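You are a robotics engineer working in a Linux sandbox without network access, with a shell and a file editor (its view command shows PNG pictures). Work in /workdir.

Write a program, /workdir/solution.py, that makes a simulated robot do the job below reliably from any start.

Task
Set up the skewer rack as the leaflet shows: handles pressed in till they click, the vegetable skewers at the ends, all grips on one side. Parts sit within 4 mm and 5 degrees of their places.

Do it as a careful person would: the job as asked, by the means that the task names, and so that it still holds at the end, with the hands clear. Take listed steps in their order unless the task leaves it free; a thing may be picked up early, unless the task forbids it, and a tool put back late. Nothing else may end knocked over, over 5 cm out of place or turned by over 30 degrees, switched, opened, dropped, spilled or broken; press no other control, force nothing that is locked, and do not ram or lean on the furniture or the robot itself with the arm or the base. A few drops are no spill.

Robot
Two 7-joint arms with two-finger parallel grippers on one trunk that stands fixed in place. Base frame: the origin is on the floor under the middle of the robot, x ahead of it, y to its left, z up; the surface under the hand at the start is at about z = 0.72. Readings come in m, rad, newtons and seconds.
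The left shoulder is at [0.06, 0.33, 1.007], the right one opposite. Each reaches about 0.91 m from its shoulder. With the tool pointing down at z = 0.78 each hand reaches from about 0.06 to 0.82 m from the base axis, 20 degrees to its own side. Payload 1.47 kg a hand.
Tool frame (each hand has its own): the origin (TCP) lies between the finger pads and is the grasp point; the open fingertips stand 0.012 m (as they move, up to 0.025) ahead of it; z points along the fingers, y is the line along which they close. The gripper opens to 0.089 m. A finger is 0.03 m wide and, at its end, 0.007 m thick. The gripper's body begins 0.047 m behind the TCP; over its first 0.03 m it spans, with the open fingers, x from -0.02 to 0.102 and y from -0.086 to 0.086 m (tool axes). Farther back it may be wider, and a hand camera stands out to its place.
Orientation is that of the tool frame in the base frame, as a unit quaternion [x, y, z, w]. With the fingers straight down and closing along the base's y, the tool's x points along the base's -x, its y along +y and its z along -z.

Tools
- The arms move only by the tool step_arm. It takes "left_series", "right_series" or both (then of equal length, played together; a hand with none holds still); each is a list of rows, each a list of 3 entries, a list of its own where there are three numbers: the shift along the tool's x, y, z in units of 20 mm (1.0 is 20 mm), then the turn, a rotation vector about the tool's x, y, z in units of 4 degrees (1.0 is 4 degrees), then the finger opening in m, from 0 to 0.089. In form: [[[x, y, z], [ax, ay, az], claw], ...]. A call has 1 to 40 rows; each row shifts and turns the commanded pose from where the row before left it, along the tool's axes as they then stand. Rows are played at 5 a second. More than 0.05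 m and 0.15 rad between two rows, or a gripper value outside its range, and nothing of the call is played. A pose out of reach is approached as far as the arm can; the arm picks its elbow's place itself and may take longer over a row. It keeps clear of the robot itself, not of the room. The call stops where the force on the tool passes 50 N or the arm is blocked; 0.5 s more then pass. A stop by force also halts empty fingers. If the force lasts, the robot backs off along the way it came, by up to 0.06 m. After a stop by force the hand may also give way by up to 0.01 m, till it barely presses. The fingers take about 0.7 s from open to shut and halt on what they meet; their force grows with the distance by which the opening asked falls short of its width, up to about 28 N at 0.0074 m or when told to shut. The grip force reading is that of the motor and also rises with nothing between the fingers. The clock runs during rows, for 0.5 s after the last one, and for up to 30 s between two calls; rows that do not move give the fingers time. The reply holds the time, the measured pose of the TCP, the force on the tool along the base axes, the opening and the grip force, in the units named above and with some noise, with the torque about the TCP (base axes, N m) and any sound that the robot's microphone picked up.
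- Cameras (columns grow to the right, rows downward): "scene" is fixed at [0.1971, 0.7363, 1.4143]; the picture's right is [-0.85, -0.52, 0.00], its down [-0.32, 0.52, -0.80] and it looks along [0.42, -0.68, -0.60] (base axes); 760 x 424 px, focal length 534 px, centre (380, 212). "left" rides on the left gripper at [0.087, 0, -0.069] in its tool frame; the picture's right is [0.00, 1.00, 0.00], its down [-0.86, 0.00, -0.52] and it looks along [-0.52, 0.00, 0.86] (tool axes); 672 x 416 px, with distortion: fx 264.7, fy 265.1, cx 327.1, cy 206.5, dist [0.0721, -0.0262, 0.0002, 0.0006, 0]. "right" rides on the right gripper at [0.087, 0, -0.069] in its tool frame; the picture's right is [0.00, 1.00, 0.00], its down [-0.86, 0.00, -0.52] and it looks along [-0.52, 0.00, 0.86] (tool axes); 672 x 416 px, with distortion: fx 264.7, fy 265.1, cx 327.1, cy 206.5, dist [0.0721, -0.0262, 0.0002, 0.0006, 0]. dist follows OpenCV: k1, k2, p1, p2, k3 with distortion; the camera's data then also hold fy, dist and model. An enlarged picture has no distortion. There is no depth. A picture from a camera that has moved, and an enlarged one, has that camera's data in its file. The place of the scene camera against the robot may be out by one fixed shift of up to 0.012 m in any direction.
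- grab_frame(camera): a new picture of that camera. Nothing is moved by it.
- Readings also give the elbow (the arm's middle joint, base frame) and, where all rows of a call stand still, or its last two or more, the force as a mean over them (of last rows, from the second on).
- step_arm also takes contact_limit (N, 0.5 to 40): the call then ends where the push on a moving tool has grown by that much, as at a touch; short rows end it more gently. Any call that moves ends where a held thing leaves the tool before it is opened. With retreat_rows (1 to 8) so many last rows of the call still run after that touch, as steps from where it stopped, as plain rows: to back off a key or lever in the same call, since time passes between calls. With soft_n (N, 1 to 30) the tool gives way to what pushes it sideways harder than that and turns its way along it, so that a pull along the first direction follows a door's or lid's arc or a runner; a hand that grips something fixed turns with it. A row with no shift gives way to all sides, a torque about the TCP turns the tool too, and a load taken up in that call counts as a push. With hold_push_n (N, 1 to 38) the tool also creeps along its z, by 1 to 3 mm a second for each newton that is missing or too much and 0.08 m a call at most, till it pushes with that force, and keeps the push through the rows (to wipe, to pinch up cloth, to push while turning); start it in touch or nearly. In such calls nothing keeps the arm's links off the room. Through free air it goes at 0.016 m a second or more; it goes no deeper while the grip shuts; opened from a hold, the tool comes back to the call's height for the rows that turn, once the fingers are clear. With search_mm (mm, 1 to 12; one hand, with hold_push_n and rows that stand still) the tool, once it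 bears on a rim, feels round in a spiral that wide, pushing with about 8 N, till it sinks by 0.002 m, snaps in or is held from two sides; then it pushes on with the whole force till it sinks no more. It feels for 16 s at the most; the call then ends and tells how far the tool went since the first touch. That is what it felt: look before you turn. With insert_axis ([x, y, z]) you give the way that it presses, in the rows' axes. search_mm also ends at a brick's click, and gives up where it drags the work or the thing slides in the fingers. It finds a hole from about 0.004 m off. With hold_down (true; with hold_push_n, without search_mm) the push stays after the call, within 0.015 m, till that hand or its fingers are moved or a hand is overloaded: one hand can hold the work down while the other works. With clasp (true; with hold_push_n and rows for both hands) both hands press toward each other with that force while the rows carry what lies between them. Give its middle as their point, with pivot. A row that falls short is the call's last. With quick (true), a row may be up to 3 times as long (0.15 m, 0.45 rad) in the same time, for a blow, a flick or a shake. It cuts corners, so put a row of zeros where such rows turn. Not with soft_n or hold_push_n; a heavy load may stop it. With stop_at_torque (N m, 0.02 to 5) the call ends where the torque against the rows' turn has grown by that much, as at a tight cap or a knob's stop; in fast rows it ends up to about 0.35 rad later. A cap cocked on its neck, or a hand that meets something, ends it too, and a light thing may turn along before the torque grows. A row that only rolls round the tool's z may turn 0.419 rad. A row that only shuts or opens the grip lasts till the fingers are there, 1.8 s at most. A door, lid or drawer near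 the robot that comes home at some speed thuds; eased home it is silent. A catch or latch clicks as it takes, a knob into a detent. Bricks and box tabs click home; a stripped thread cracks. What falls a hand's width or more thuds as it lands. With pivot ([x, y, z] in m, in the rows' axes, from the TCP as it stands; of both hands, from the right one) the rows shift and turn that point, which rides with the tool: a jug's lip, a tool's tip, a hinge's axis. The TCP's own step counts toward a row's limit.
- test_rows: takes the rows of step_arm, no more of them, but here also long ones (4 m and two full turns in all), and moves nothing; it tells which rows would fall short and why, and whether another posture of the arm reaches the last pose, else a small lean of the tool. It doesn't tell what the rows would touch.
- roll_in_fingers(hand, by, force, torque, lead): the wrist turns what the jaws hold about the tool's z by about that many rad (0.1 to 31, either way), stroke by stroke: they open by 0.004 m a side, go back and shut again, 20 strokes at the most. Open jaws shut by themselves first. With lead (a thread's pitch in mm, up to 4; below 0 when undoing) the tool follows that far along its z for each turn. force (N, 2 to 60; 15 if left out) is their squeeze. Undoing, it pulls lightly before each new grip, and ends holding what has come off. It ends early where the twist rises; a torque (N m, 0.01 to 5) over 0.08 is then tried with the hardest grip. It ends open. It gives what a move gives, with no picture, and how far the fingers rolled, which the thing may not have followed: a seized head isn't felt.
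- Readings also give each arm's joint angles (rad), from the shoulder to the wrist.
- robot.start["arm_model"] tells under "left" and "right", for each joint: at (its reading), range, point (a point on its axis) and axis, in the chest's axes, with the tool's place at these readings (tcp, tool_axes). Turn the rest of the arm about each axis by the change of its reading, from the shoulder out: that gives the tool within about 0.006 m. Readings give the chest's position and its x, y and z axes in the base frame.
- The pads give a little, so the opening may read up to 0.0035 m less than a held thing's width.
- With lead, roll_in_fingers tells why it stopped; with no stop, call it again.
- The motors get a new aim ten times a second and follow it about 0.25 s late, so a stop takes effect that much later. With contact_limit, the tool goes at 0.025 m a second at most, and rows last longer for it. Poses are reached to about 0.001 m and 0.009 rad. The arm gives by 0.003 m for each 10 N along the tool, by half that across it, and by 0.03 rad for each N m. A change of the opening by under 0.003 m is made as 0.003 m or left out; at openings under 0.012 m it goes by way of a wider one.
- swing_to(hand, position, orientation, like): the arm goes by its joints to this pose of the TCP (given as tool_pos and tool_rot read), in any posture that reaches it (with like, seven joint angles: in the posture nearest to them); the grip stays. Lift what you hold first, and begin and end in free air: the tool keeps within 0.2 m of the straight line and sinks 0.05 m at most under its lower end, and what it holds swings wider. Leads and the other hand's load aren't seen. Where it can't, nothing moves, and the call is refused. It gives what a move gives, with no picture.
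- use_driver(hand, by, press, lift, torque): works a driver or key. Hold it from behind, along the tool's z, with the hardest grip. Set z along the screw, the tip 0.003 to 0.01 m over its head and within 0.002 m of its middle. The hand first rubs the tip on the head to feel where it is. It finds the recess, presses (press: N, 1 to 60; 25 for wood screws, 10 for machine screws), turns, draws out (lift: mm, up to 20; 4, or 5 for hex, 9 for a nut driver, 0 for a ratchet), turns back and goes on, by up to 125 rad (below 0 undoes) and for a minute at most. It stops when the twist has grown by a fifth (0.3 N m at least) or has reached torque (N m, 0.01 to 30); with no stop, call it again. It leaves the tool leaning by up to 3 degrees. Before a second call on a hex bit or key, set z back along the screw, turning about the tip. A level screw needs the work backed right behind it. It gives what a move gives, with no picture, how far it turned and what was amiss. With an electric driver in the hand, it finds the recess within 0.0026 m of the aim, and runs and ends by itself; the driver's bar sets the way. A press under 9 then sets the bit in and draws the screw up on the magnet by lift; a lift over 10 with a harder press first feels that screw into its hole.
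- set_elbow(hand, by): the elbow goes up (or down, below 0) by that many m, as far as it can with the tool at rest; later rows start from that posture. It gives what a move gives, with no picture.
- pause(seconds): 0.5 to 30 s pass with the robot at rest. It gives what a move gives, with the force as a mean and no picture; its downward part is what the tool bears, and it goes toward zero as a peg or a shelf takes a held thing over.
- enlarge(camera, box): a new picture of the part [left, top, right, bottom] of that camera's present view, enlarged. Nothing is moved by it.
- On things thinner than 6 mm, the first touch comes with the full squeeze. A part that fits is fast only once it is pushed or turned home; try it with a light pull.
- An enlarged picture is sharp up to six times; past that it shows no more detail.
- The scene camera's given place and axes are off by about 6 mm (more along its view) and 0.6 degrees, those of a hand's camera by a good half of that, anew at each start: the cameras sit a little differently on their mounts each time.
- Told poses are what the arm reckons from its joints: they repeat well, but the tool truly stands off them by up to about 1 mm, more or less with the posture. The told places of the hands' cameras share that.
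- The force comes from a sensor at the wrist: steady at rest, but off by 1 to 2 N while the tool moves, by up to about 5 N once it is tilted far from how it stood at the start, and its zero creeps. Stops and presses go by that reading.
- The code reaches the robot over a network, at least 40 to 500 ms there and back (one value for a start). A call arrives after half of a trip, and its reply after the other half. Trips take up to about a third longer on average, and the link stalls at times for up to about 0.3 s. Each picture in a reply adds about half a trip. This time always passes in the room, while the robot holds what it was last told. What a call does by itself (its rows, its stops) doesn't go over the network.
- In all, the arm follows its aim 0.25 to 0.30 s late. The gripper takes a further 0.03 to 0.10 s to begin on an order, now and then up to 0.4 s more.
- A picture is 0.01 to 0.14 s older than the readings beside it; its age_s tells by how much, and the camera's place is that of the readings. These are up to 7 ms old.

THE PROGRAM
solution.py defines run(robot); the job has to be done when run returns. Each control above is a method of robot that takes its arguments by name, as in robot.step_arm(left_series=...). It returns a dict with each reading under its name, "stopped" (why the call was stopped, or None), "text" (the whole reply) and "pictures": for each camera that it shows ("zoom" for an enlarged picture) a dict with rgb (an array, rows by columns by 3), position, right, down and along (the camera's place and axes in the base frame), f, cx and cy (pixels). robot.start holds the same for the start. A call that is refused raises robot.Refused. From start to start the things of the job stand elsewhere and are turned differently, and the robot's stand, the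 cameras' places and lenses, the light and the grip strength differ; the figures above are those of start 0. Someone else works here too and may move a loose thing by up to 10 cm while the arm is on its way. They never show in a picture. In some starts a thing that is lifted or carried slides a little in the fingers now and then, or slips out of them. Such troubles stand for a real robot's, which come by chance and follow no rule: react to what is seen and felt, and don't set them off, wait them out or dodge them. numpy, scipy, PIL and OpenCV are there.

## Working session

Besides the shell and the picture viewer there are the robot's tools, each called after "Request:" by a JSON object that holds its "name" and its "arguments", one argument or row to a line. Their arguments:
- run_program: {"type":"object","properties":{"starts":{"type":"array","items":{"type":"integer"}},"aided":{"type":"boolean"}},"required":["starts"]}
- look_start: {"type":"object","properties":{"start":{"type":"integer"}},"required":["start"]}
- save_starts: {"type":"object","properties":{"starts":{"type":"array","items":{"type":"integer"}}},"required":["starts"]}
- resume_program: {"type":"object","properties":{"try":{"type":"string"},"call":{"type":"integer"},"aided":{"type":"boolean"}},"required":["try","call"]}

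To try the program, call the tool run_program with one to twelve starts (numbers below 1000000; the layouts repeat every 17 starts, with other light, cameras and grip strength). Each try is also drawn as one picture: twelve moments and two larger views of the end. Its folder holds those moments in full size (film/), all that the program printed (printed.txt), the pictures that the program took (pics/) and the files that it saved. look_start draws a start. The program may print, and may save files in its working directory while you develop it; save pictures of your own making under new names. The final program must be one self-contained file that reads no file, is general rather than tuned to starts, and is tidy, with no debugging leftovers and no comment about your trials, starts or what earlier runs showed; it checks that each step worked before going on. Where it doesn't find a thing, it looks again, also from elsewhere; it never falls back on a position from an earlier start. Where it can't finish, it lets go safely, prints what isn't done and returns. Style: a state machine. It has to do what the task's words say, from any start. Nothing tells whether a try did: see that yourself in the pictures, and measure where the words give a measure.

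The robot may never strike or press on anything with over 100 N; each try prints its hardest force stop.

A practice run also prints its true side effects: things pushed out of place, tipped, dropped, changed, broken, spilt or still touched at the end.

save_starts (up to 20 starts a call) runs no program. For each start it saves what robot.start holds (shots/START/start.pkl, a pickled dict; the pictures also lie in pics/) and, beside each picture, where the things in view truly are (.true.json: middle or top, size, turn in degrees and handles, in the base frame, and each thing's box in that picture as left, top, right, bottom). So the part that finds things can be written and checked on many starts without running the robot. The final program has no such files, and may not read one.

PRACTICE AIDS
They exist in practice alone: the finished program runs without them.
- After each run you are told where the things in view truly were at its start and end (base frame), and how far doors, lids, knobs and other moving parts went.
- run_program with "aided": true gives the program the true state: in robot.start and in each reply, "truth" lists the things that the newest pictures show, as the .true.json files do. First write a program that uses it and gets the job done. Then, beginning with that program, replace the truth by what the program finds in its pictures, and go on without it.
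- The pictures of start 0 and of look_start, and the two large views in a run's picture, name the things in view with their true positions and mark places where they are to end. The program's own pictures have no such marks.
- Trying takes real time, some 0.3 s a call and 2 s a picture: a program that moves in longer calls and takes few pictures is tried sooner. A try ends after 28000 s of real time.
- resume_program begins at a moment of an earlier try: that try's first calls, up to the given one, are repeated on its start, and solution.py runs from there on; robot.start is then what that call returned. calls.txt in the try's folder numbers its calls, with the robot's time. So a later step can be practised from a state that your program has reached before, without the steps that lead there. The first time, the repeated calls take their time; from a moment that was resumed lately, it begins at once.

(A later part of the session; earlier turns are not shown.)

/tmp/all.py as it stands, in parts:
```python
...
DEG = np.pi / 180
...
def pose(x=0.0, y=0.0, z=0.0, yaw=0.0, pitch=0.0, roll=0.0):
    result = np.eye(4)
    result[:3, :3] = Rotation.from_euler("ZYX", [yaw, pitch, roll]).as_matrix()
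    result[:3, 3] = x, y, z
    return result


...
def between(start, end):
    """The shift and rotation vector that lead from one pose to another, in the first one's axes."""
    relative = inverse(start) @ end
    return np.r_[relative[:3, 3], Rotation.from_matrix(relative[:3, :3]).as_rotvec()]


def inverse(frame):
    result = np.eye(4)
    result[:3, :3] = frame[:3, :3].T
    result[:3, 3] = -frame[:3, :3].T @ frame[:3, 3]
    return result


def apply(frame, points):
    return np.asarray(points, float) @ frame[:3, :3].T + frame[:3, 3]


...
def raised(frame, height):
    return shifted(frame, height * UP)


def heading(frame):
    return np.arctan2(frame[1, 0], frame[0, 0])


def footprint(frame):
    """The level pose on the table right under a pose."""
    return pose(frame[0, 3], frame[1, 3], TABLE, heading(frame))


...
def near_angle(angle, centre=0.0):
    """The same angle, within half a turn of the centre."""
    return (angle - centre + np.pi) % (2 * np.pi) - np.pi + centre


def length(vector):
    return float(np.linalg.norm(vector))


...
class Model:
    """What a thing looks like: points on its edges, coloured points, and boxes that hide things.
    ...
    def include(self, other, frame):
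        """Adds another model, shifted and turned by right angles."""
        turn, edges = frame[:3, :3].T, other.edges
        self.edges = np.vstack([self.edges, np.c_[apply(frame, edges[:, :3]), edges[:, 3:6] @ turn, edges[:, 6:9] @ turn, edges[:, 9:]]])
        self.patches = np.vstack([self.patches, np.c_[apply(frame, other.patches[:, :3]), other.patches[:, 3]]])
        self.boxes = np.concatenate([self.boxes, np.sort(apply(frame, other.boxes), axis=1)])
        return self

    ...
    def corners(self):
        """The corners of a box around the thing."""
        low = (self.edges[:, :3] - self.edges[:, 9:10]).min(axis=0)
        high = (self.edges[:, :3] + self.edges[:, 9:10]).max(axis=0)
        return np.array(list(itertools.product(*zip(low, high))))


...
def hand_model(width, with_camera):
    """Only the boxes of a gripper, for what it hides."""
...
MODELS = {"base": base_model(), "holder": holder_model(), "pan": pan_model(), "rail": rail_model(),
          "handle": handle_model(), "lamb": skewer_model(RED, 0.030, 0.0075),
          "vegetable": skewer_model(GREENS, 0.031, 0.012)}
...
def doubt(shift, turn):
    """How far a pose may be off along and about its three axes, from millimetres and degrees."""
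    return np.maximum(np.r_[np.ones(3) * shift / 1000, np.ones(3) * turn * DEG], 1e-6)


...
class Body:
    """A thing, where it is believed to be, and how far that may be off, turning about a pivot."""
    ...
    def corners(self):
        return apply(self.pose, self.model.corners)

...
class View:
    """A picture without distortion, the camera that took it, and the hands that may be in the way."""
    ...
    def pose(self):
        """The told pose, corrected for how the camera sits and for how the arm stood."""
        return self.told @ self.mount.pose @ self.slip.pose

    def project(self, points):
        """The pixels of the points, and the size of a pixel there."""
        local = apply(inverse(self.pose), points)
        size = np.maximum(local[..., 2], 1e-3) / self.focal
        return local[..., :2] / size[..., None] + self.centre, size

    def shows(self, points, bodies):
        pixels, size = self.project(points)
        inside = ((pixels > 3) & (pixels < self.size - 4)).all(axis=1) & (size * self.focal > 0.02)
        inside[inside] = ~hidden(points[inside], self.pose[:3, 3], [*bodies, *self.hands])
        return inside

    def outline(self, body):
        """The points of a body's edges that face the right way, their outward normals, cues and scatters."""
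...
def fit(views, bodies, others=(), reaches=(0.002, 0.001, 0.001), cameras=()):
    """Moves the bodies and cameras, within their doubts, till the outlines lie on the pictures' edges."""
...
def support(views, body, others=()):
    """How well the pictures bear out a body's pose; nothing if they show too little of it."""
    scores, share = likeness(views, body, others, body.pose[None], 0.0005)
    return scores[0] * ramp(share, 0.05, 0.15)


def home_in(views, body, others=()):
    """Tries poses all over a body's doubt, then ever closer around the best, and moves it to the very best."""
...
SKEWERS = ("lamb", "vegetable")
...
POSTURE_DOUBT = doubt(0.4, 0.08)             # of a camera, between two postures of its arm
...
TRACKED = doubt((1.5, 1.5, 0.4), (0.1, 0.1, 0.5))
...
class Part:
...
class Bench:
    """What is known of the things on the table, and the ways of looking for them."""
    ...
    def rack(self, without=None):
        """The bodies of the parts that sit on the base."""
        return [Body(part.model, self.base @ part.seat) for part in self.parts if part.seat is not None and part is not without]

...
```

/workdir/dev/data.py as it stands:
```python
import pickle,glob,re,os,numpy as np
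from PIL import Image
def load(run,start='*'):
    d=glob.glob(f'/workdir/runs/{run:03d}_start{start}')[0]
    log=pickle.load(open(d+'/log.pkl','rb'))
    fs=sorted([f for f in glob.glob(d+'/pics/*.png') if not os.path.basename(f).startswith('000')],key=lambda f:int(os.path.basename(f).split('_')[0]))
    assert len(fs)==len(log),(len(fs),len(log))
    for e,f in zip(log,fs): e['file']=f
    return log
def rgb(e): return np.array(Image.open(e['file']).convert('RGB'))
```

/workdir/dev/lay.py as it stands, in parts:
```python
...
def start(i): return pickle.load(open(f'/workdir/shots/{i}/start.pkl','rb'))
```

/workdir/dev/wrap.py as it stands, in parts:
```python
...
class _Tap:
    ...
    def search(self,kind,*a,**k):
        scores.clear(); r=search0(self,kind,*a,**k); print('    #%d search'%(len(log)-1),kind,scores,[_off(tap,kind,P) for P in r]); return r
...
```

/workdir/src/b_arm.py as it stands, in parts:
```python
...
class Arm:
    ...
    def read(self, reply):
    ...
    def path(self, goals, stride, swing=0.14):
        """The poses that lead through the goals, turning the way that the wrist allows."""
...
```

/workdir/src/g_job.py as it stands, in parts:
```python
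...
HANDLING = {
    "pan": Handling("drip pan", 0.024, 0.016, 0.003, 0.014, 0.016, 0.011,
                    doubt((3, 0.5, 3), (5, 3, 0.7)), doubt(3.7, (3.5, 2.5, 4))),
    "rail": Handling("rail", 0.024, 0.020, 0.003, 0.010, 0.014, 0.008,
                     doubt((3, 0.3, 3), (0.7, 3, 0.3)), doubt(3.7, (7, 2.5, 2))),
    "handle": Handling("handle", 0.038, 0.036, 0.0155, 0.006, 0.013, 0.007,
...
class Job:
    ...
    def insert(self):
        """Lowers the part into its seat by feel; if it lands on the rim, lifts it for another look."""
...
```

```bash
cd /workdir; cat > dev/odd.py <<'P'
import sys,glob,re
run=int(sys.argv[1]); starts=sys.argv[2:] or ['*']
for s in starts:
  for d in sorted(glob.glob(f'/workdir/runs/{run:03d}_start{s}'),key=lambda d:int(d.split('start')[1])):
    L=open(d+'/out.txt').read().split('\n'); print('==',d.split('_')[-1]); kind=''; prev=''; last=None
    for l in L:
        if l.startswith('approach t'):
            again=prev.startswith('    #') and 'track' in prev; kind=l.split()[-1]
            if again: print('   re-approach',kind,prev.strip()[:120])
        elif re.match(r'\w+: |Not in|CRASH|Trace|  File|\w+Error|JUDGE',l) or any(w in l for w in('heard','STOPPED','DROP','NONE','-> align')):
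            if l!=last: print('  ',kind,l.strip()[:230]); last=l
        elif 'measure' in l:
            m=re.search(r'measure ([\d.-]+) moved \[(.*?)\] (?:err \[(.*?)\] yaw ([\d.-]+))?',l); mv=[float(x) for x in m[2].split()]; er=[float(x) for x in (m[3] or '0').split()]
            if float(m[1])<0.42 or max(map(abs,er))>2.7 or max(map(abs,mv[:3]))>3.5 or (max(map(abs,mv[3:]))>(6 if kind in('pan','lamb','vegetable') else 4.5)): print('  ',kind,l.strip()[:140])
        prev=l
P
python dev/odd.py 13
```

```text
== start14
== start20
   lamb #59 measure 0.52 moved [-1.1 -0.1  1.4  0.  -1.8 -0.2] err [ 1.7 -0.   4.2] yaw -0.3 tilt 1.6/1 | base err [-0.8 -1.2 -0.1] yaw 0.1 t
== start21
   lamb #59 measure 0.63 moved [-0.8  0.5  0.8  0.8 -0.1 -0. ] err [-2.8  0.4  1.1] yaw 0.4 tilt 0.8/0 | base err [-0.2 -1.2 -0.1] yaw -0.5
   lamb #73 measure 0.66 moved [ 0.4  0.6  1.2  1.4 -1.3 -0.2] err [-1.5  1.2  3.2] yaw 0.2 tilt 1.9/0 | base err [ 0.  -0.9  0. ] yaw -0.8
   vegetable #81 measure 0.68 moved [ 0.7  0.2  1.2  6.2 -0.3 -0.7] err [-0.5  0.2  1.6] yaw -0.3 tilt 6.2/0 | base err [-1.  -0.9  0. ] yaw -0.6
== start24
   vegetable #78 track base [0.41, 0.41, 0.23, 0.31] NONE
   vegetable carry: the base is not where it was
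   vegetable #79 track base [0.42, 0.38, 0.27, 0.45] NONE
   vegetable carry: the base is not where it was
   vegetable #80 track base [0.41, 0.43, 0.45, 0.26] NONE
   vegetable carry: the base is not where it was
   vegetable #81 track base [0.42, 0.38, 0.23, 0.24] NONE
   vegetable carry: the base is not where it was
   vegetable #85 measure 0.59 moved [ 1.4 -0.5  1.1 -9.8  0.3 -0.6] err [ 0.8 -0.8  0.6] yaw -0.6 tilt 9.8/0 | base err [ 0.3  0.9 -0.1] yaw 0.0 t
   vegetable #92 measure 0.65 moved [-0.5  0.3 -0.2  7.2  0.  -0.1] err [ 0.2 -0.1 -0.3] yaw 0.8 tilt 7.2/0 | base err [-0.1  0.5 -0. ] yaw -0.1
== start35
   rail #28 measure 0.75 moved [ 1.3  0.4 -6.9 -0.4 -0.  -0.1] err [ 1.  -0.1  0.9] yaw -0.1 tilt 0.6/0 | base err [0.7 0.5 0.1] yaw 0.1 tilt
   lamb #54 measure 0.66 moved [ 0.6  1.1 -1.2  6.4  0.1  0.1] err [ 0.2  2.5 -1.7] yaw 0.4 tilt 6.4/0 | base err [-1.2  1.  -0. ] yaw 0.3 t
   lamb #59 measure 0.62 moved [ 0.6  0.1 -1.6 -0.1 11.7 -0.2] err [-0.   1.2  1.2] yaw -0.8 tilt 11.5/13 | base err [-0.8  1.3  0.1] yaw 0.3 t
   lamb #70 measure 0.66 moved [ 0.4  0.2 -0.6  6.5  0.1  0.3] err [ 0.1  2.1 -1. ] yaw 0.4 tilt 6.5/0 | base err [-0.5  1.2  0.1] yaw 0.2 t
   lamb #75 track base [0.42, 0.42, 0.34, 0.36] NONE
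   lamb carry: the base is not where it was
   lamb #76 track base [0.39, 0.45, 0.35, 0.35] NONE
   lamb carry: the base is not where it was
   lamb #77 track base [0.42, 0.41, 0.29, 0.33] NONE
   lamb carry: the base is not where it was
   lamb #78 track base [0.4, 0.45, 0.43, 0.33] NONE
   lamb carry: the base is not where it was
   lamb #79 track base [0.4, 0.39, 0.36, 0.33] NONE
   lamb carry: the base is not where it was
   lamb #80 track base [0.4, 0.41, 0.32, 0.33] NONE
   lamb carry: the base is not where it was
   lamb #81 track base [0.4, 0.41, 0.31, 0.33] NONE
   lamb carry: the base is not where it was
   lamb #82 track base [0.41, 0.41, 0.21, 0.36] NONE
   lamb carry: the base is not where it was
   lamb #83 track base [0.39, 0.44, 0.34, 0.38] NONE
   lamb carry: the base is not where it was
   lamb Not in place: lamb skewer, vegetable skewer, vegetable skewer
== start36
   handle height 18.5 push [ 0.1  0.  -0.1] -> align
   handle #37 measure 0.50 moved [ 0.5  0.1  2.5 -1.8  0.3  0.1] err [-0.3 -0.1  2.8] yaw 0.9 tilt 2.0/2 | base err [ 4.7 -3.4 -0.1] yaw -0.1
   handle #39 measure 0.51 moved [ 0.1  0.1  1.5 -0.4  0.2 -0. ] err [-0.5 -0.1  4.1] yaw 0.8 tilt 0.4/1 | base err [ 5.  -3.3 -0.1] yaw -0.1
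   handle height 18.5 push [ 0.1  0.1 -0.3] -> align
   handle #41 measure 0.52 moved [-0.   0.1  0.9 -0.8  0.1 -0. ] err [-0.2 -0.1  4.4] yaw -0.1 tilt 0.8/1 | base err [ 5.3 -3.5 -0.1] yaw -0.1
   handle #43 measure 0.49 moved [-0.1  0.1  0.2  0.  -0.1  0.1] err [0.3 0.4 4.8] yaw 0.0 tilt 0.3/1 | base err [ 5.4 -3.3 -0.1] yaw -0.1
   handle height 18.5 push [-0.1  0.4 -0.7] -> align
   handle #45 measure 0.53 moved [ 0.1  0.1  0.3 -1.2  0.2 -0. ] err [0.2 0.3 5.6] yaw -0.1 tilt 1.2/1 | base err [ 5.4 -3.3 -0. ] yaw -0.1
   handle #47 measure 0.51 moved [ 0.  -0.  -0.6 -0.3  0.2 -0.1] err [-0.2 -0.3  4.5] yaw -0.1 tilt 0.7/0 | base err [ 5.2 -3.4 -0.1] yaw -0.1
   handle height 17.9 push [-0.3  0.3 -0.4] -> align
   handle #49 measure 0.49 moved [ 0.1  0.   0.3 -0.3  0.1 -0.1] err [-0.3  0.2  5. ] yaw -0.1 tilt 0.5/1 | base err [ 5.4 -3.3 -0.1] yaw -0.1
   handle #51 measure 0.52 moved [ 0.1 -0.  -0.2 -0.4  0.2  0. ] err [-0.3  0.5  4.5] yaw -0.1 tilt 0.6/1 | base err [ 5.1 -3.4 -0.1] yaw -0.1
   handle height 18.2 push [ 0.2  0.1 -1.4] -> align
   handle #53 measure 0.49 moved [-0.   0.   0.5 -0.2  0.  -0.1] err [0.  0.1 4.9] yaw -0.1 tilt 0.4/1 | base err [ 5.2 -3.3 -0.1] yaw -0.1
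   handle #55 measure 0.52 moved [-0.1  0.1 -0.2  0.1  0.1  0.1] err [ 0.2 -0.3  4.7] yaw -0.0 tilt 0.4/1 | base err [ 5.3 -3.4 -0.1] yaw -0.1
   handle insert: the handle does not enter its seat
   handle #58 measure 0.50 moved [-0.2 -0.  -0.1 -0.6  0.2  0. ] err [0.4 0.3 4.4] yaw 0.0 tilt 0.7/0 | base err [ 3.1 -3.3 -0.1] yaw -0.2
   handle height 17.5 push [ 0.2 -0.5 -0.4] -> align
   handle #60 measure 0.54 moved [ 0.  -0.1 -0.2 -0.8  0.2 -0.1] err [-0.3  0.7  4.2] yaw 0.5 tilt 1.0/0 | base err [ 3.3 -3.2 -0.1] yaw -0.2
   handle #62 measure 0.53 moved [ 0.1 -0.  -0.1  0.1  0.1  0.1] err [0.1 0.9 4.2] yaw 0.1 tilt 0.2/1 | base err [ 2.7 -3.3 -0.1] yaw -0.2
   handle height 17.5 push [ 1.5 -0.7  1.7] -> align
   handle #64 measure 0.57 moved [ 0.   0.   0.4 -0.2 -0.1 -0. ] err [0.6 0.3 4.7] yaw 0.4 tilt 0.1/1 | base err [ 2.8 -3.1 -0.1] yaw -0.2
   handle #66 measure 0.57 moved [-0.1 -0.1 -0.9 -0.2  0.1 -0.2] err [0.2 0.5 3.3] yaw -0.2 tilt 0.6/1 | base err [ 1.6 -3.2 -0.1] yaw -0.1
== start40
== start42
   re-approach vegetable #77 track vegetable [0.02, 0.77, 0.31, 0.46] err [ 1.1  1.5 -0.1] yaw 0.5 tilt 0.2/0
   vegetable #81 measure 0.57 moved [-0.8 -0.1  1.1 -0.3 -0.6 -0.4] err [ 0.6 -0.3  2.9] yaw -0.6 tilt 0.6/0 | base err [-2.3 -1.1 -0.1] yaw 0.7 t
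== start43
   rail #30 measure 0.61 moved [-1.1  0.1 -4.4  0.2  0.6  0.2] err [ 0.1  0.2 -0.2] yaw 0.5 tilt 0.6/0 | base err [ 0.1 -0.8  0.1] yaw 0.4 t
   vegetable #87 measure 0.64 moved [-0.9 -1.2 -1.7  9.1  0.5  0.8] err [-0.3 -1.5 -2.1] yaw 0.1 tilt 9.1/0 | base err [-1.  -1.   0.1] yaw 0.4 t
== start44
   lamb #73 measure 0.71 moved [-0.2 -0.3  0.6  6.7 -0.3 -0.2] err [-1.  -0.5  0.9] yaw 0.5 tilt 6.6/0 | base err [-0.8  1.8 -0. ] yaw -0.2
   vegetable #88 measure 0.68 moved [-0.  -0.6  1.2 -1.3 -1.3  0.8] err [-0.8 -0.4  3.3] yaw 0.6 tilt 1.9/0 | base err [-1.2  2.2 -0. ] yaw -0.3
== start45
   lamb #51 track base [0.32, 0.44, 0.2, 0.44] NONE
   lamb carry: the base is not where it was
   lamb carry: the right arm fell short of [ 0.7 -0.   0.9]
   lamb carry: the right arm fell short of [ 0.7 -0.   1. ]
   lamb Not in place: lamb skewer, lamb skewer, lamb skewer, lamb skewer, vegetable skewer, vegetable skewer
== start46
   handle #37 measure 0.58 moved [ 0.6  0.6 -5.1  0.8  0.1 -0.2] err [ 1.9  0.5 -5.2] yaw -0.3 tilt 0.8/0 | base err [-0.  -0.1  0.1] yaw -0.1
   handle #39 measure 0.57 moved [-0.7  0.  -5.3 -0.1 -0.6  0.2] err [-0.2  0.3 -5.3] yaw 0.1 tilt 0.6/0 | base err [0.1 0.1 0.1] yaw -0.1 til
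   handle check: the handle does not sit in its seat
   handle heard pop t 200.1
   handle carry: the left arm fell short of [0.7 0.1 0.8]
   handle #44 measure 0.48 moved [3.6 0.1 0.4 6.7 1.2 0.1] err [ 1.5  1.4 -4. ] yaw 0.3 tilt 6.6/3 | base err [ 0.  -1.3 -0. ] yaw -0.0
```

```bash
cd /workdir; cat > dev/w.py <<'P'
# helpers for logs of the state machine
import sys,glob,os,pickle,types; sys.path.insert(0,'/workdir/dev')
from data import *
for f in sorted(glob.glob('/workdir/src/*.py')): exec(compile(open(f).read(),f,'exec'))
cv2.setNumThreads(1)
np.set_printoptions(precision=1,suppress=True,linewidth=200)
MM=np.r_[[1e3]*3,[1/DEG]*3]
NAMES={'base':'rack base','pan':'drip pan','rail':'notched rail','handle':'rack handle','lamb':'lamb skewer','vegetable':'vegetable skewer','holder':'rail holder'}
CEN={'base':[0,0,.011],'pan':[0,0,.013],'rail':[0,0,.03],'handle':[0,0,.038],'lamb':[.091,0,0],'vegetable':[.091,0,0],'holder':[0,0,.01]}
def tnear(truth,kind,P):
    c=[(length(apply(P,CEN[kind])-t['centre']),i,t) for i,t in enumerate(truth) if NAMES[kind] in t['name']]
    if not c: return None
    t=min(c)[2]; y=t['yaw']*DEG+(np.pi/2 if kind in('handle','lamb','vegetable') else 0); y=heading(P)+near_angle(2*(y-heading(P)))/2
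    return pose(*t['centre'],y)@pose(*-np.array(CEN[kind]))
def off(truth,kind,P):
    T=tnear(truth,kind,P)
    return None if T is None else np.r_[(apply(P,CEN[kind])-apply(T,CEN[kind]))@T[:3,:3],between(T,P)[3:]]*MM
def mkview(e):
    pic=dict(e['cam']); pic['rgb']=im=rgb(e)
    v=View(pic,Body(None,e['mounts'][e['side']]),[Body(hand_model(w,s!=e['side']),P) for s,(P,w) in e['tools'].items()]); v.raw=im; v.e=e; return v
_st=pickle.load(open('/workdir/shots/0/start.pkl','rb'))
def mkbench(e):
    b=Bench(types.SimpleNamespace(start=_st)); b.base,b.holder=e['base'],e['holder']; b.parts=[Part(*p) for p in e['parts']]
    for a in b.arms: a.pose,a.width=e['tools'][a.side]
    return b
def draw(v,bodies,others=(),S=1.5,crop=None):
    im=cv2.resize(v.raw,None,fx=S,fy=S,interpolation=cv2.INTER_CUBIC).copy()
    for b in bodies:
        P,N,C,_=v.outline(b); ok=v.shows(P,list(bodies)+list(others))
        uv=(v.project(P)[0]+0.5)*S-0.5
        for p,c in zip(uv[ok],C[ok]): cv2.circle(im,tuple(np.round(p*8).astype(int)),9,[(255,255,0),(0,255,255),(0,255,0)][c],-1,cv2.LINE_AA,3)
    if crop is not None:
        uv=v.project(crop)[0]*S; lo=np.clip(uv.min(0)-25,0,None).astype(int); hi=(uv.max(0)+25).astype(int); im=im[lo[1]:hi[1],lo[0]:hi[0]]
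    return im
def sheet(ims,out='/workdir/v/a.png',cols=2):
    w=max(i.shape[1] for i in ims); h=max(i.shape[0] for i in ims); M=np.zeros((h*((len(ims)+cols-1)//cols),w*cols,3),np.uint8)
    for k,i in enumerate(ims): M[k//cols*h:k//cols*h+i.shape[0],k%cols*w:k%cols*w+i.shape[1]]=i
    Image.fromarray(M).save(out)
def calls(run,s): return pickle.load(open(f'/workdir/runs/{run:03d}_start{s}/calls.pkl','rb'))
P
python - <<'P'
exec(open('/workdir/dev/w.py').read())
ims=[]
for s,i in((35,75),(24,78),(45,51),(36,39),(36,40),(46,37)):
    e=load(13,s)[i]; v=mkview(e); b=mkbench(e)
    T=tnear(e['truth'],'base',e['base'])
    ims.append(draw(v,[Body(MODELS['base'],e['base'] if s==36 else T)]+(b.rack()[-1:] if s==46 else []),b.rack(),S=1.1))
sheet(ims)
for s in (35,44):
    for i,(n,k,r) in enumerate(calls(13,s)):
        if r.get('stopped') and 'contact' not in r['stopped'] and 'touch' not in r['stopped']: print(s,i,n,list(k),r['stopped'],r['t'],r['left_tool_pos'],r['left_wrist_force'],r['right_tool_pos'],r['right_wrist_force'])
P
```

```text
35 43 step_arm ['left_series', 'contact_limit'] stopped in row 6 (left hand): the force on the tool passed its limit at 62 N (the readings are from after the stop); the commanded pose is now the measured one 79.5 [0.4703, 0.0328, 0.7711] [-0.8, 1.9, 2.6] [0.5424, -0.1311, 0.9381] [0.0, -0.6, 0.1]
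35 66 step_arm ['left_series', 'contact_limit'] stopped in row 5 (left hand): the force on the tool changed by as much as was asked; the commanded pose now lies on the row's line, as far along as the tool got 114.3 [0.5341, -0.08, 0.7961] [-0.4, -0.3, -2.6] [0.5666, -0.2697, 0.8541] [0.3, -1.9, 0.0]
35 97 step_arm ['left_series', 'contact_limit'] stopped in row 4 (left hand): the force on the tool changed by as much as was asked; the commanded pose now lies on the row's line, as far along as the tool got 151.9 [0.473, 0.0481, 0.801] [-0.5, -0.8, -2.5] [0.5374, -0.1321, 0.8539] [-0.1, -1.5, -0.1]
35 123 step_arm ['left_series', 'contact_limit'] stopped in row 4 (left hand): the force on the tool changed by as much as was asked; the commanded pose now lies on the row's line, as far along as the tool got 188.5 [0.6184, 0.0367, 0.8131] [-1.1, 0.4, -0.3] [0.5208, -0.109, 0.882] [0.0, -1.2, 0.3]
35 154 step_arm ['left_series', 'contact_limit'] stopped in row 4 (left hand): the force on the tool changed by as much as was asked; the commanded pose now lies on the row's line, as far along as the tool got 234.8 [0.3866, -0.071, 0.8137] [-0.6, -0.5, 0.2] [0.3308, -0.2248, 1.0271] [0.1, -0.4, 0.1]
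35 187 step_arm ['right_series', 'contact_limit'] stopped in row 5 (right hand): the force on the tool changed by as much as was asked; the commanded pose now lies on the row's line, as far along as the tool got 286.9 [0.6356, 0.1407, 0.8877] [-1.4, -2.5, 1.1] [0.5899, -0.0883, 0.7932] [0.2, 0.2, 0.2]
35 205 step_arm ['right_series', 'contact_limit'] stopped in row 3 (right hand): the force on the tool changed by as much as was asked; the commanded pose now lies on the row's line, as far along as the tool got 311.9 [0.6047, 0.1236, 0.8874] [-1.6, -2.3, 1.1] [0.5605, -0.1008, 0.8335] [-0.4, -0.2, -0.6]
35 216 step_arm ['right_series', 'contact_limit'] stopped in row 5 (right hand): the force on the tool changed by as much as was asked; the commanded pose now lies on the row's line, as far along as the tool got 321.8 [0.6047, 0.1236, 0.8874] [-1.5, -2.4, 1.1] [0.5613, -0.1055, 0.7953] [0.1, -0.5, -0.9]
35 240 step_arm ['right_series', 'contact_limit'] stopped in row 5 (right hand): the force on the tool changed by as much as was asked; the commanded pose now lies on the row's line, as far along as the tool got 354.1 [0.599, 0.0924, 0.8881] [-1.8, -3.0, 1.1] [0.5289, -0.1159, 0.7947] [-0.3, -0.2, 0.4]
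35 300 step_arm ['right_series', 'contact_limit'] stopped in row 10 (right hand): the force on the tool changed by as much as was asked; the commanded pose now lies on the row's line, as far along as the tool got 428.1 [0.5689, 0.0786, 0.8881] [-2.1, -2.9, 0.8] [0.4876, -0.4562, 0.7535] [-0.2, 0.0, 0.4]
44 45 step_arm ['left_series', 'contact_limit'] stopped in row 6 (left hand): the force on the tool passed its limit at 50 N (the readings are from after the stop); the commanded pose is now the measured one 83.4 [0.5255, 0.0941, 0.7675] [-0.2, 0.6, -1.4] [0.5243, -0.0858, 0.9371] [-0.2, 0.6, 0.3]
44 68 step_arm ['left_series', 'contact_limit'] stopped in row 5 (left hand): the force on the tool changed by as much as was asked; the commanded pose now lies on the row's line, as far along as the tool got 118.5 [0.5235, -0.0361, 0.793] [-0.2, 0.2, -2.8] [0.5248, -0.2122, 0.8793] [-0.9, 0.9, 0.4]
44 95 step_arm ['left_series', 'contact_limit'] stopped in row 4 (left hand): the force on the tool changed by as much as was asked; the commanded pose now lies on the row's line, as far along as the tool got 153.7 [0.5249, 0.106, 0.7949] [0.0, 0.1, -2.6] [0.5576, -0.0822, 0.8536] [-0.8, 1.0, 0.5]
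44 121 step_arm ['left_series', 'contact_limit'] stopped in row 6 (left hand): the force on the tool changed by as much as was asked; the commanded pose now lies on the row's line, as far along as the tool got 188.8 [0.6526, 0.0344, 0.8043] [-0.1, 0.2, 0.0] [0.5184, -0.0714, 0.8894] [0.1, 0.6, -0.4]
44 151 step_arm ['left_series', 'contact_limit'] stopped in row 5 (left hand): the force on the tool changed by as much as was asked; the commanded pose now lies on the row's line, as far along as the tool got 229.8 [0.3968, 0.0362, 0.8045] [-0.2, 0.2, 0.4] [0.5176, -0.0913, 0.8818] [-1.4, 0.9, 0.8]
44 182 step_arm ['right_series', 'contact_limit'] stopped in row 5 (right hand): the force on the tool changed by as much as was asked; the commanded pose now lies on the row's line, as far along as the tool got 277.5 [0.4919, 0.1267, 0.9233] [-0.6, 0.2, -0.4] [0.5748, -0.0668, 0.7932] [0.3, 0.0, 0.4]
44 206 step_arm ['right_series', 'contact_limit'] stopped in row 5 (right hand): the force on the tool changed by as much as was asked; the commanded pose now lies on the row's line, as far along as the tool got 310.7 [0.6304, 0.1527, 0.898] [-0.6, 0.5, -0.2] [0.5416, -0.0688, 0.7938] [0.2, -0.3, 0.2]
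44 232 step_arm ['right_series', 'contact_limit'] stopped in row 5 (right hand): the force on the tool changed by as much as was asked; the commanded pose now lies on the row's line, as far along as the tool got 343.9 [0.6094, 0.1617, 0.8749] [-0.6, 0.9, -0.7] [0.5075, -0.0681, 0.7934] [0.4, -0.1, 0.3]
44 258 step_arm ['right_series', 'contact_limit'] stopped in row 5 (right hand): the force on the tool changed by as much as was asked; the commanded pose now lies on the row's line, as far along as the tool got 377.5 [0.5793, 0.149, 0.8882] [-0.8, 0.8, -0.4] [0.4733, -0.0681, 0.7955] [0.0, -0.2, -0.8]
44 284 step_arm ['right_series', 'contact_limit'] stopped in row 5 (right hand): the force on the tool changed by as much as was asked; the commanded pose now lies on the row's line, as far along as the tool got 415.6 [0.5066, 0.1085, 0.9224] [-0.5, 0.3, -0.6] [0.6093, -0.0719, 0.7941] [-0.1, -0.1, -0.9]
44 310 step_arm ['right_series', 'contact_limit'] stopped in row 5 (right hand): the force on the tool changed by as much as was asked; the commanded pose now lies on the row's line, as far along as the tool got 451.3 [0.5613, 0.1407, 0.8815] [-0.4, 0.9, -0.4] [0.4399, -0.0698, 0.7947] [-0.3, 0.1, 0.5]
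```

View /workdir/v/a.png

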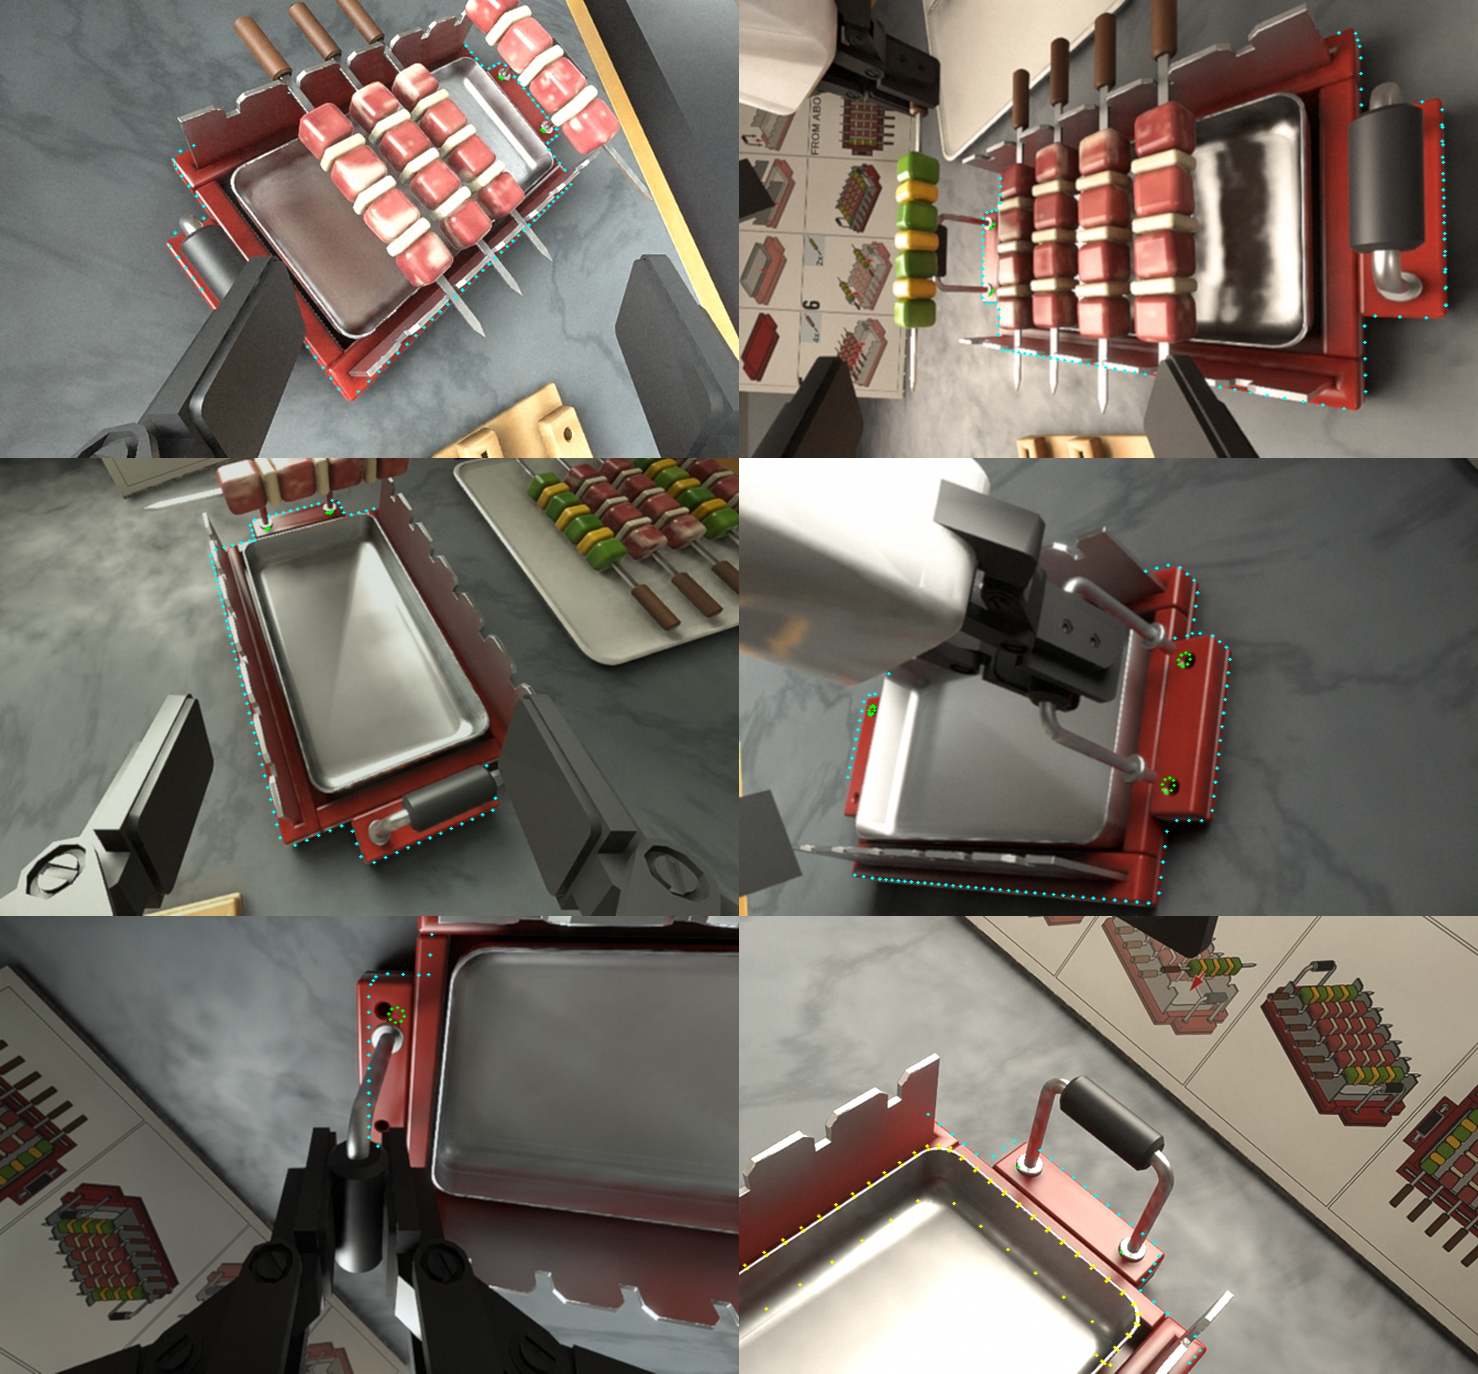

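```bash
cd /workdir; python - <<'P'
exec(open('/workdir/dev/w.py').read())
ims=[]
L=load(13,46)
for i in (37,38):
    e=L[i]; v=mkview(e); b=mkbench(e)
    P=e['base']@e['seat']
    for dz in (0,-0.005):
        B=Body(MODELS['handle'],raised(P,dz)); oth=[Body(MODELS['base'],e['base'])]+[x for x in b.rack() if x.model is not B.model]
        print(i,dz,support([v],B,oth))
        ims.append(draw(v,[B],oth,S=3,crop=B.corners()))
sheet(ims)
P
```

```text
37 0 0.2358036702908476
37 -0.005 0.5078967752838712
38 0 0.6580031242015005
38 -0.005 0.43451855970158454
```

View /workdir/v/a.png

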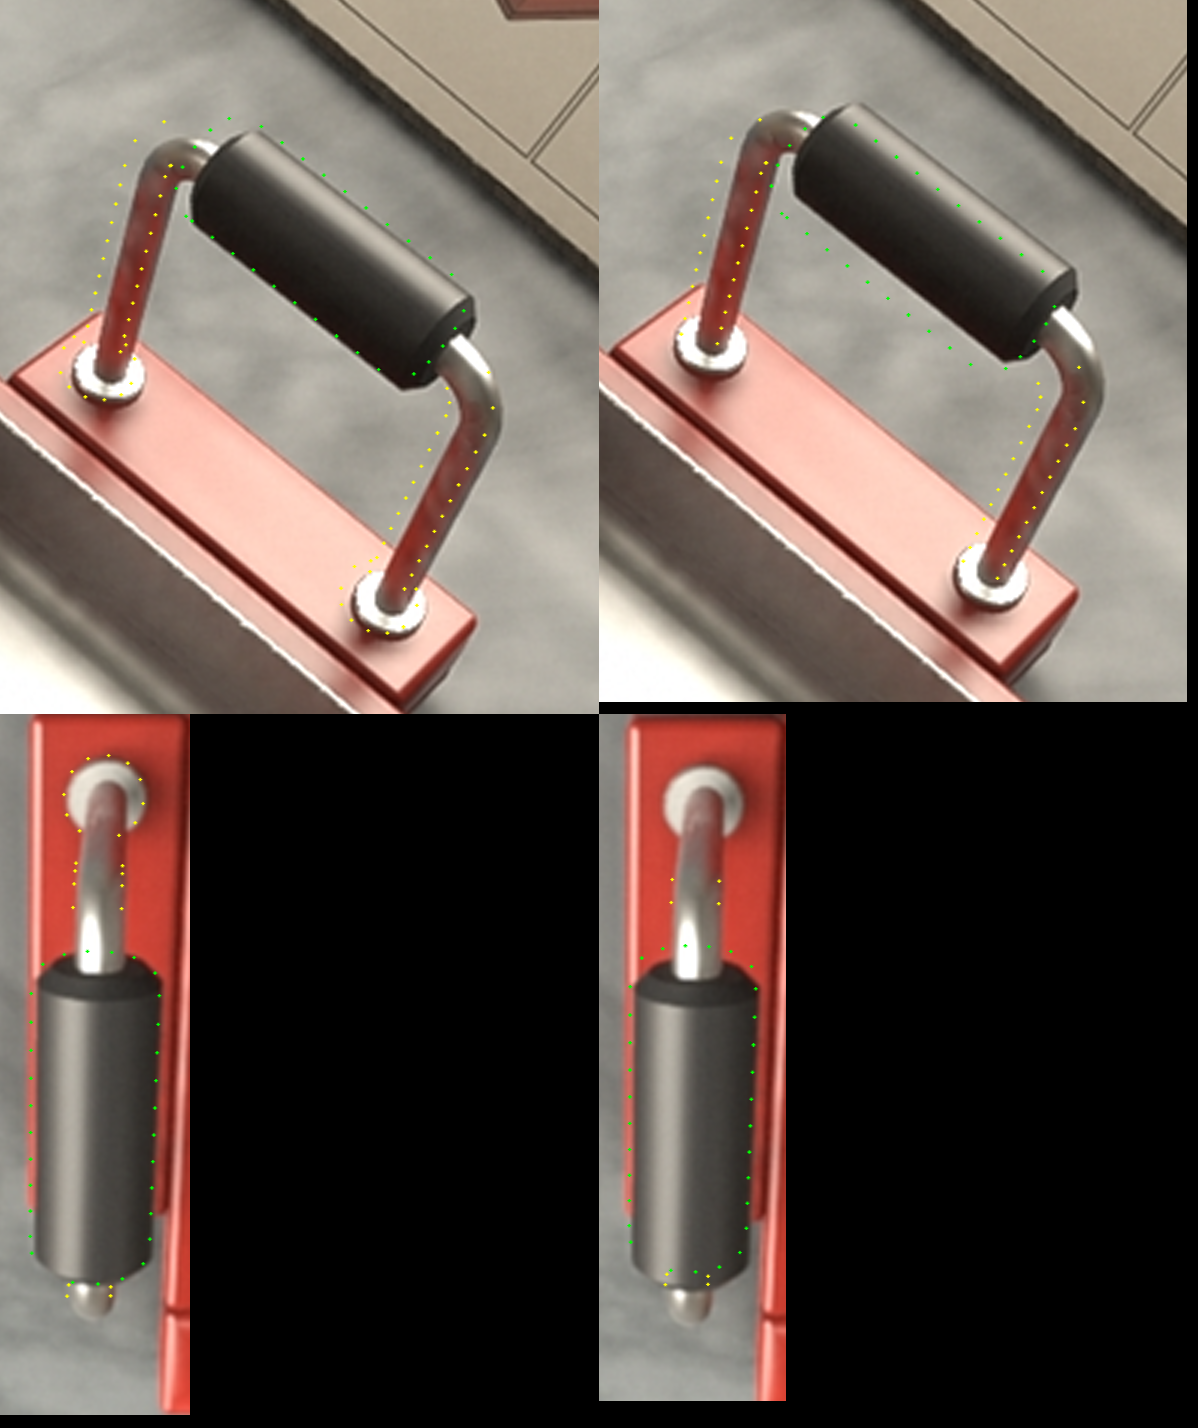

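```bash
cd /workdir; cat > dev/b1.py <<'P'
exec(open('/workdir/dev/w.py').read())
run=int(sys.argv[1])
for d in sorted(glob.glob(f'/workdir/runs/{run:03d}_start*'),key=lambda d:int(d.split('start')[1])):
    s=d.split('start')[1]; L=load(run,s); out=[]
    for i,e in enumerate(L[:-1]):
        if e['tag']=='check' and e['side']!=e['worker'] and e['kind'] in SKEWERS:
            tr=e['truth']+L[i+1]['truth']; B=tnear(tr,'base',e['base'])
            B=pose(*B[:3,3],heading(L[7]['base']) if abs(near_angle(heading(L[7]['base'])-heading(B)))<0.6*DEG else heading(B))
            o=off(tr,e['kind'],B@e['seat']); eb=between(B,e['base'])[:3]@e['seat'][:3,0]*1e3
            out.append('%5.1f(%4.1f)'%(-o[0],eb))
    print(s,' '.join(out))
P
python dev/b1.py 13
```

```text
14   0.0(-0.9)   1.0(-0.9)   0.6(-1.1)  -0.3(-1.0)   0.2(-0.4)  -1.5(-1.8)
20   0.2( 1.4)   1.9( 1.3)   0.5( 1.0)   1.7( 0.8)   0.3( 0.9)  -0.6(-0.6)
21   1.3(-0.1)   2.2( 0.2)   0.7( 0.2)   2.1( 0.2)   1.5( 0.3)   0.9( 0.0)
24   2.4( 0.6)  -2.2(-2.0)   1.1( 0.6)  -0.5(-0.3)   1.0( 0.3)  -1.1(-0.4)
35   1.2( 0.6)   1.7( 1.4)   1.8( 1.4)
36   1.3( 0.2)   2.0( 0.5)   1.8( 0.4)   0.8( 0.6)  -4.4(-4.2)   1.5( 0.5)
40   1.2(-0.2)   0.2(-0.2)   0.7(-0.3)   0.6(-1.1)  -2.8(-2.6)   1.8(-0.4)
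42   0.6( 0.0)   0.6( 0.4)  -0.3( 0.3)   0.2( 0.6)  -0.7(-1.1)  -0.3( 0.0)
43  -0.0( 1.2)  -0.0( 1.4)  -0.0( 1.4)   1.0( 1.2)  -0.0( 1.1)   1.0( 1.3)
44   1.2( 0.0)   0.1(-1.0)  -0.0(-0.4)  -0.2(-1.1)  -2.7(-2.4)  -1.3(-2.2)
45 
46   0.8(-0.2)   1.4(-0.2)  -0.3(-0.7)  -0.9(-0.6)   1.3(-0.4)  -0.3(-0.7)
```

```bash
cd /workdir; cat > dev/b2.py <<'P'
exec(open('/workdir/dev/w.py').read())
import multiprocessing as mp,collections
def rackmodel(b,kinds=None):
    m=Model().include(MODELS['base'],pose())
    for p in b.parts:
        if p.seat is not None and (kinds is None or p.kind in kinds): m.include(p.model,p.seat)
    return m
def old(views,b,part,others):
    views[0].slip.spread, views[1].slip.spread = 2.5 * POSTURE_DOUBT, 0.7 * POSTURE_DOUBT
    base, slips = Body(MODELS["base"], footprint(b.base), TRACKED), [view.slip for view in views]
    fit(views, [base], [part, *others], (0.004, 0.002, 0.001), slips)
    home_in(views, part, [base, *others]); fit(views, [base, part], others, (0.0015, 0.001, 0.001), slips)
    return base.pose
def new(views,b,part,others,ws=3,ks=1.5,kinds=None,glob=(0,),reach=(0.0015,0.001)):
    views[0].slip.spread, views[1].slip.spread = ws * POSTURE_DOUBT, ks * POSTURE_DOUBT
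    base, slips = Body(MODELS["base"], b.base), [view.slip for view in views]
    for k in glob:
        v=views[k]; m=rackmodel(b,kinds); r=Body(m,b.base,doubt(1.5 if k==0 else 0.8,0.15))
        home_in([v],r,[part]+(others if kinds is not None and not kinds else []))
        v.slip.pose=inverse(v.pose)@b.base@inverse(r.pose)@v.pose
    fit(views, [base], [part, *others], reach, slips)
    home_in(views, part, [base, *others]); fit(views, [base, part], others, (0.0015, 0.001, 0.001), slips)
    return base.pose
V={'old':old,'fixed':lambda *a:new(*a,glob=(),reach=(0.003,0.0015,0.001)),'globbase':lambda *a:new(*a,kinds=()),'globall':new,'glob2':lambda *a:new(*a,glob=(0,1)),'frozen':lambda *a:new(*a,ks=0.3)}
if os.path.exists('/workdir/dev/b2x.py'): exec(open('/workdir/dev/b2x.py').read())
def work(a):
    run,s=a; L=load(run,s); R=[]
    first=[e for e in L if e['tag']=='approach'][0]; B=first['base']
    for i,e in enumerate(L[:-1]):
        if e['tag']=='align' and e['side']!=e['worker'] and L[i-1]['tag']=='carry':
            tr=e['truth']+L[i+1]['truth']; k=e['kind']
            for name,f in V.items():
                views=[mkview(e),mkview(L[i+1])]; b=mkbench(e); b.base=B; h=HANDLING[k]; T=e['tools'][e['worker']][0]
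                part=Body(MODELS[k],T@e['held'],h.slide,apply(inverse(e['held']),h.pinch*Z))
                Be=f(views,b,part,b.rack()); TB=tnear(tr,'base',B); TB=pose(*TB[:3,3],heading(B))
                o=off(tr,k,TB@inverse(Be)@part.pose); tt=[t for t in tr if NAMES[k] in t['name']]; tt=min(tt,key=lambda t:length(t['centre']-apply(part.pose,CEN[k])))
                R.append((name,'skewer' if k in SKEWERS else k,s,i,*o[:3],np.degrees(np.arccos(min(1,part.pose[2,2])))-tt['tilt'],o[5],support(views,part,b.rack())))
    return R
if __name__=='__main__':
    jobs=[(int(r),d.split('start')[1]) for r in sys.argv[1].split(',') for d in glob.glob(f'/workdir/runs/{int(r):03d}_start*')]
    R=sum(mp.Pool(2).map(work,jobs),[]); pickle.dump(R,open('/tmp/b2.pkl','wb'))
    for k in('pan','rail','handle','skewer'):
        for name in V:
            A=np.array([r[4:] for r in R if r[0]==name and r[1]==k]); print(f'{k:7}{name:9}',len(A),'mean',A[:,:5].mean(0),'rms',np.round(np.sqrt((A[:,:5]**2).mean(0)),2).tolist(),'max',abs(A[:,:5]).max(0),'sup %.2f %.2f'%(A[:,5].mean(),A[:,5].min()))
P
time python dev/b2.py 13
```

```text
pan    old       12 mean [ 0.  -0.7 -0.3 -0.4  0.2] rms [0.71, 1.08, 0.61, 0.64, 0.38] max [1.7 1.7 1.3 1.9 0.7] sup 0.70 0.63
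pan    fixed     12 mean [ 0.1 -0.6 -0.4 -0.4  0.1] rms [0.66, 0.82, 0.79, 0.71, 0.34] max [1.3 1.4 1.8 2.1 0.5] sup 0.70 0.63
pan    globbase  12 mean [-0.  -0.6 -0.5 -0.4  0.1] rms [0.58, 0.84, 0.76, 0.7, 0.37] max [1.2 1.4 1.8 2.  0.6] sup 0.70 0.63
pan    globall   12 mean [-0.  -0.6 -0.5 -0.4  0.1] rms [0.58, 0.84, 0.76, 0.7, 0.37] max [1.2 1.4 1.8 2.  0.6] sup 0.70 0.63
pan    glob2     12 mean [ 0.  -0.6 -0.4 -0.4  0.1] rms [0.55, 0.84, 0.66, 0.69, 0.36] max [1.2 1.4 1.3 2.  0.6] sup 0.70 0.63
pan    frozen    12 mean [ 0.  -0.6 -0.5 -0.4  0.1] rms [0.6, 0.84, 0.73, 0.62, 0.36] max [1.3 1.7 1.7 1.8 0.5] sup 0.69 0.63
rail   old       24 mean [ 0.3 -0.1 -0.3  0.4 -0. ] rms [0.74, 0.55, 0.74, 0.42, 0.28] max [1.9 0.9 2.  0.8 0.7] sup 0.71 0.61
rail   fixed     24 mean [ 0.4  0.  -0.3  0.4 -0. ] rms [0.81, 0.44, 0.76, 0.4, 0.26] max [2.2 1.  2.  0.8 0.5] sup 0.71 0.63
rail   globbase  24 mean [ 0.4  0.  -0.1  0.4 -0. ] rms [0.68, 0.45, 0.59, 0.41, 0.27] max [1.5 1.  1.6 0.8 0.5] sup 0.71 0.63
rail   globall   24 mean [ 0.4  0.  -0.2  0.4 -0. ] rms [0.83, 0.45, 0.7, 0.41, 0.26] max [2.2 1.  2.  0.7 0.5] sup 0.71 0.63
rail   glob2     24 mean [ 0.4  0.  -0.2  0.4 -0. ] rms [0.83, 0.44, 0.71, 0.41, 0.25] max [2.2 1.  2.  0.8 0.4] sup 0.71 0.63
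rail   frozen    24 mean [ 0.4  0.  -0.3  0.4 -0. ] rms [0.85, 0.48, 0.75, 0.45, 0.28] max [2.3 1.2 1.8 0.8 0.5] sup 0.70 0.62
handle old       26 mean [0.3 0.1 0.1 0.  0.1] rms [0.67, 0.8, 1.15, 0.89, 0.39] max [1.6 1.7 3.7 3.6 0.7] sup 0.54 0.44
handle fixed     26 mean [ 0.2 -0.1 -0.   0.1  0. ] rms [0.66, 0.52, 0.99, 1.02, 0.37] max [1.7 1.1 3.2 3.8 0.7] sup 0.54 0.44
handle globbase  26 mean [ 0.3 -0.1  0.   0.1  0. ] rms [0.81, 0.53, 0.96, 1.09, 0.39] max [2.7 1.1 3.8 4.3 0.8] sup 0.54 0.44
handle globall   26 mean [ 0.2 -0.1  0.1  0.1  0. ] rms [0.66, 0.53, 0.88, 1.09, 0.39] max [1.7 1.1 3.3 4.3 0.8] sup 0.54 0.44
handle glob2     26 mean [ 0.2 -0.1  0.1  0.1  0.1] rms [0.65, 0.53, 0.92, 1.1, 0.37] max [1.6 1.1 3.2 4.3 0.8] sup 0.55 0.44
handle frozen    26 mean [ 0.3 -0.   0.1  0.1  0.1] rms [0.7, 0.58, 1.05, 1.03, 0.37] max [1.7 1.2 3.5 3.7 0.7] sup 0.54 0.43
skewer old       63 mean [-0.4  0.   0.6  0.  -0.1] rms [0.84, 0.62, 1.07, 0.6, 0.38] max [2.  1.5 4.4 2.6 1. ] sup 0.59 0.49
skewer fixed     63 mean [-0.4  0.1  0.6  0.1 -0.1] rms [0.78, 0.63, 1.1, 0.61, 0.35] max [1.4 1.4 4.1 2.5 0.8] sup 0.60 0.49
skewer globbase  63 mean [-0.3  0.1  0.6  0.1 -0.1] rms [0.77, 0.62, 1.1, 0.61, 0.35] max [1.4 1.4 4.1 2.4 0.8] sup 0.60 0.48
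skewer globall   63 mean [-0.4  0.1  0.7  0.  -0.1] rms [0.78, 0.61, 1.08, 0.67, 0.34] max [1.4 1.4 4.1 3.6 0.8] sup 0.60 0.49
skewer glob2     63 mean [-0.4  0.1  0.7  0.  -0.1] rms [0.8, 0.63, 1.07, 0.68, 0.34] max [1.4 1.4 4.1 3.6 0.8] sup 0.60 0.48
skewer frozen    63 mean [-0.4  0.   0.6  0.1 -0.1] rms [0.79, 0.58, 1.08, 0.63, 0.36] max [1.5 1.4 4.  2.6 1. ] sup 0.59 0.48
real	2m2.279s
user	3m49.869s
sys	0m1.102s
```

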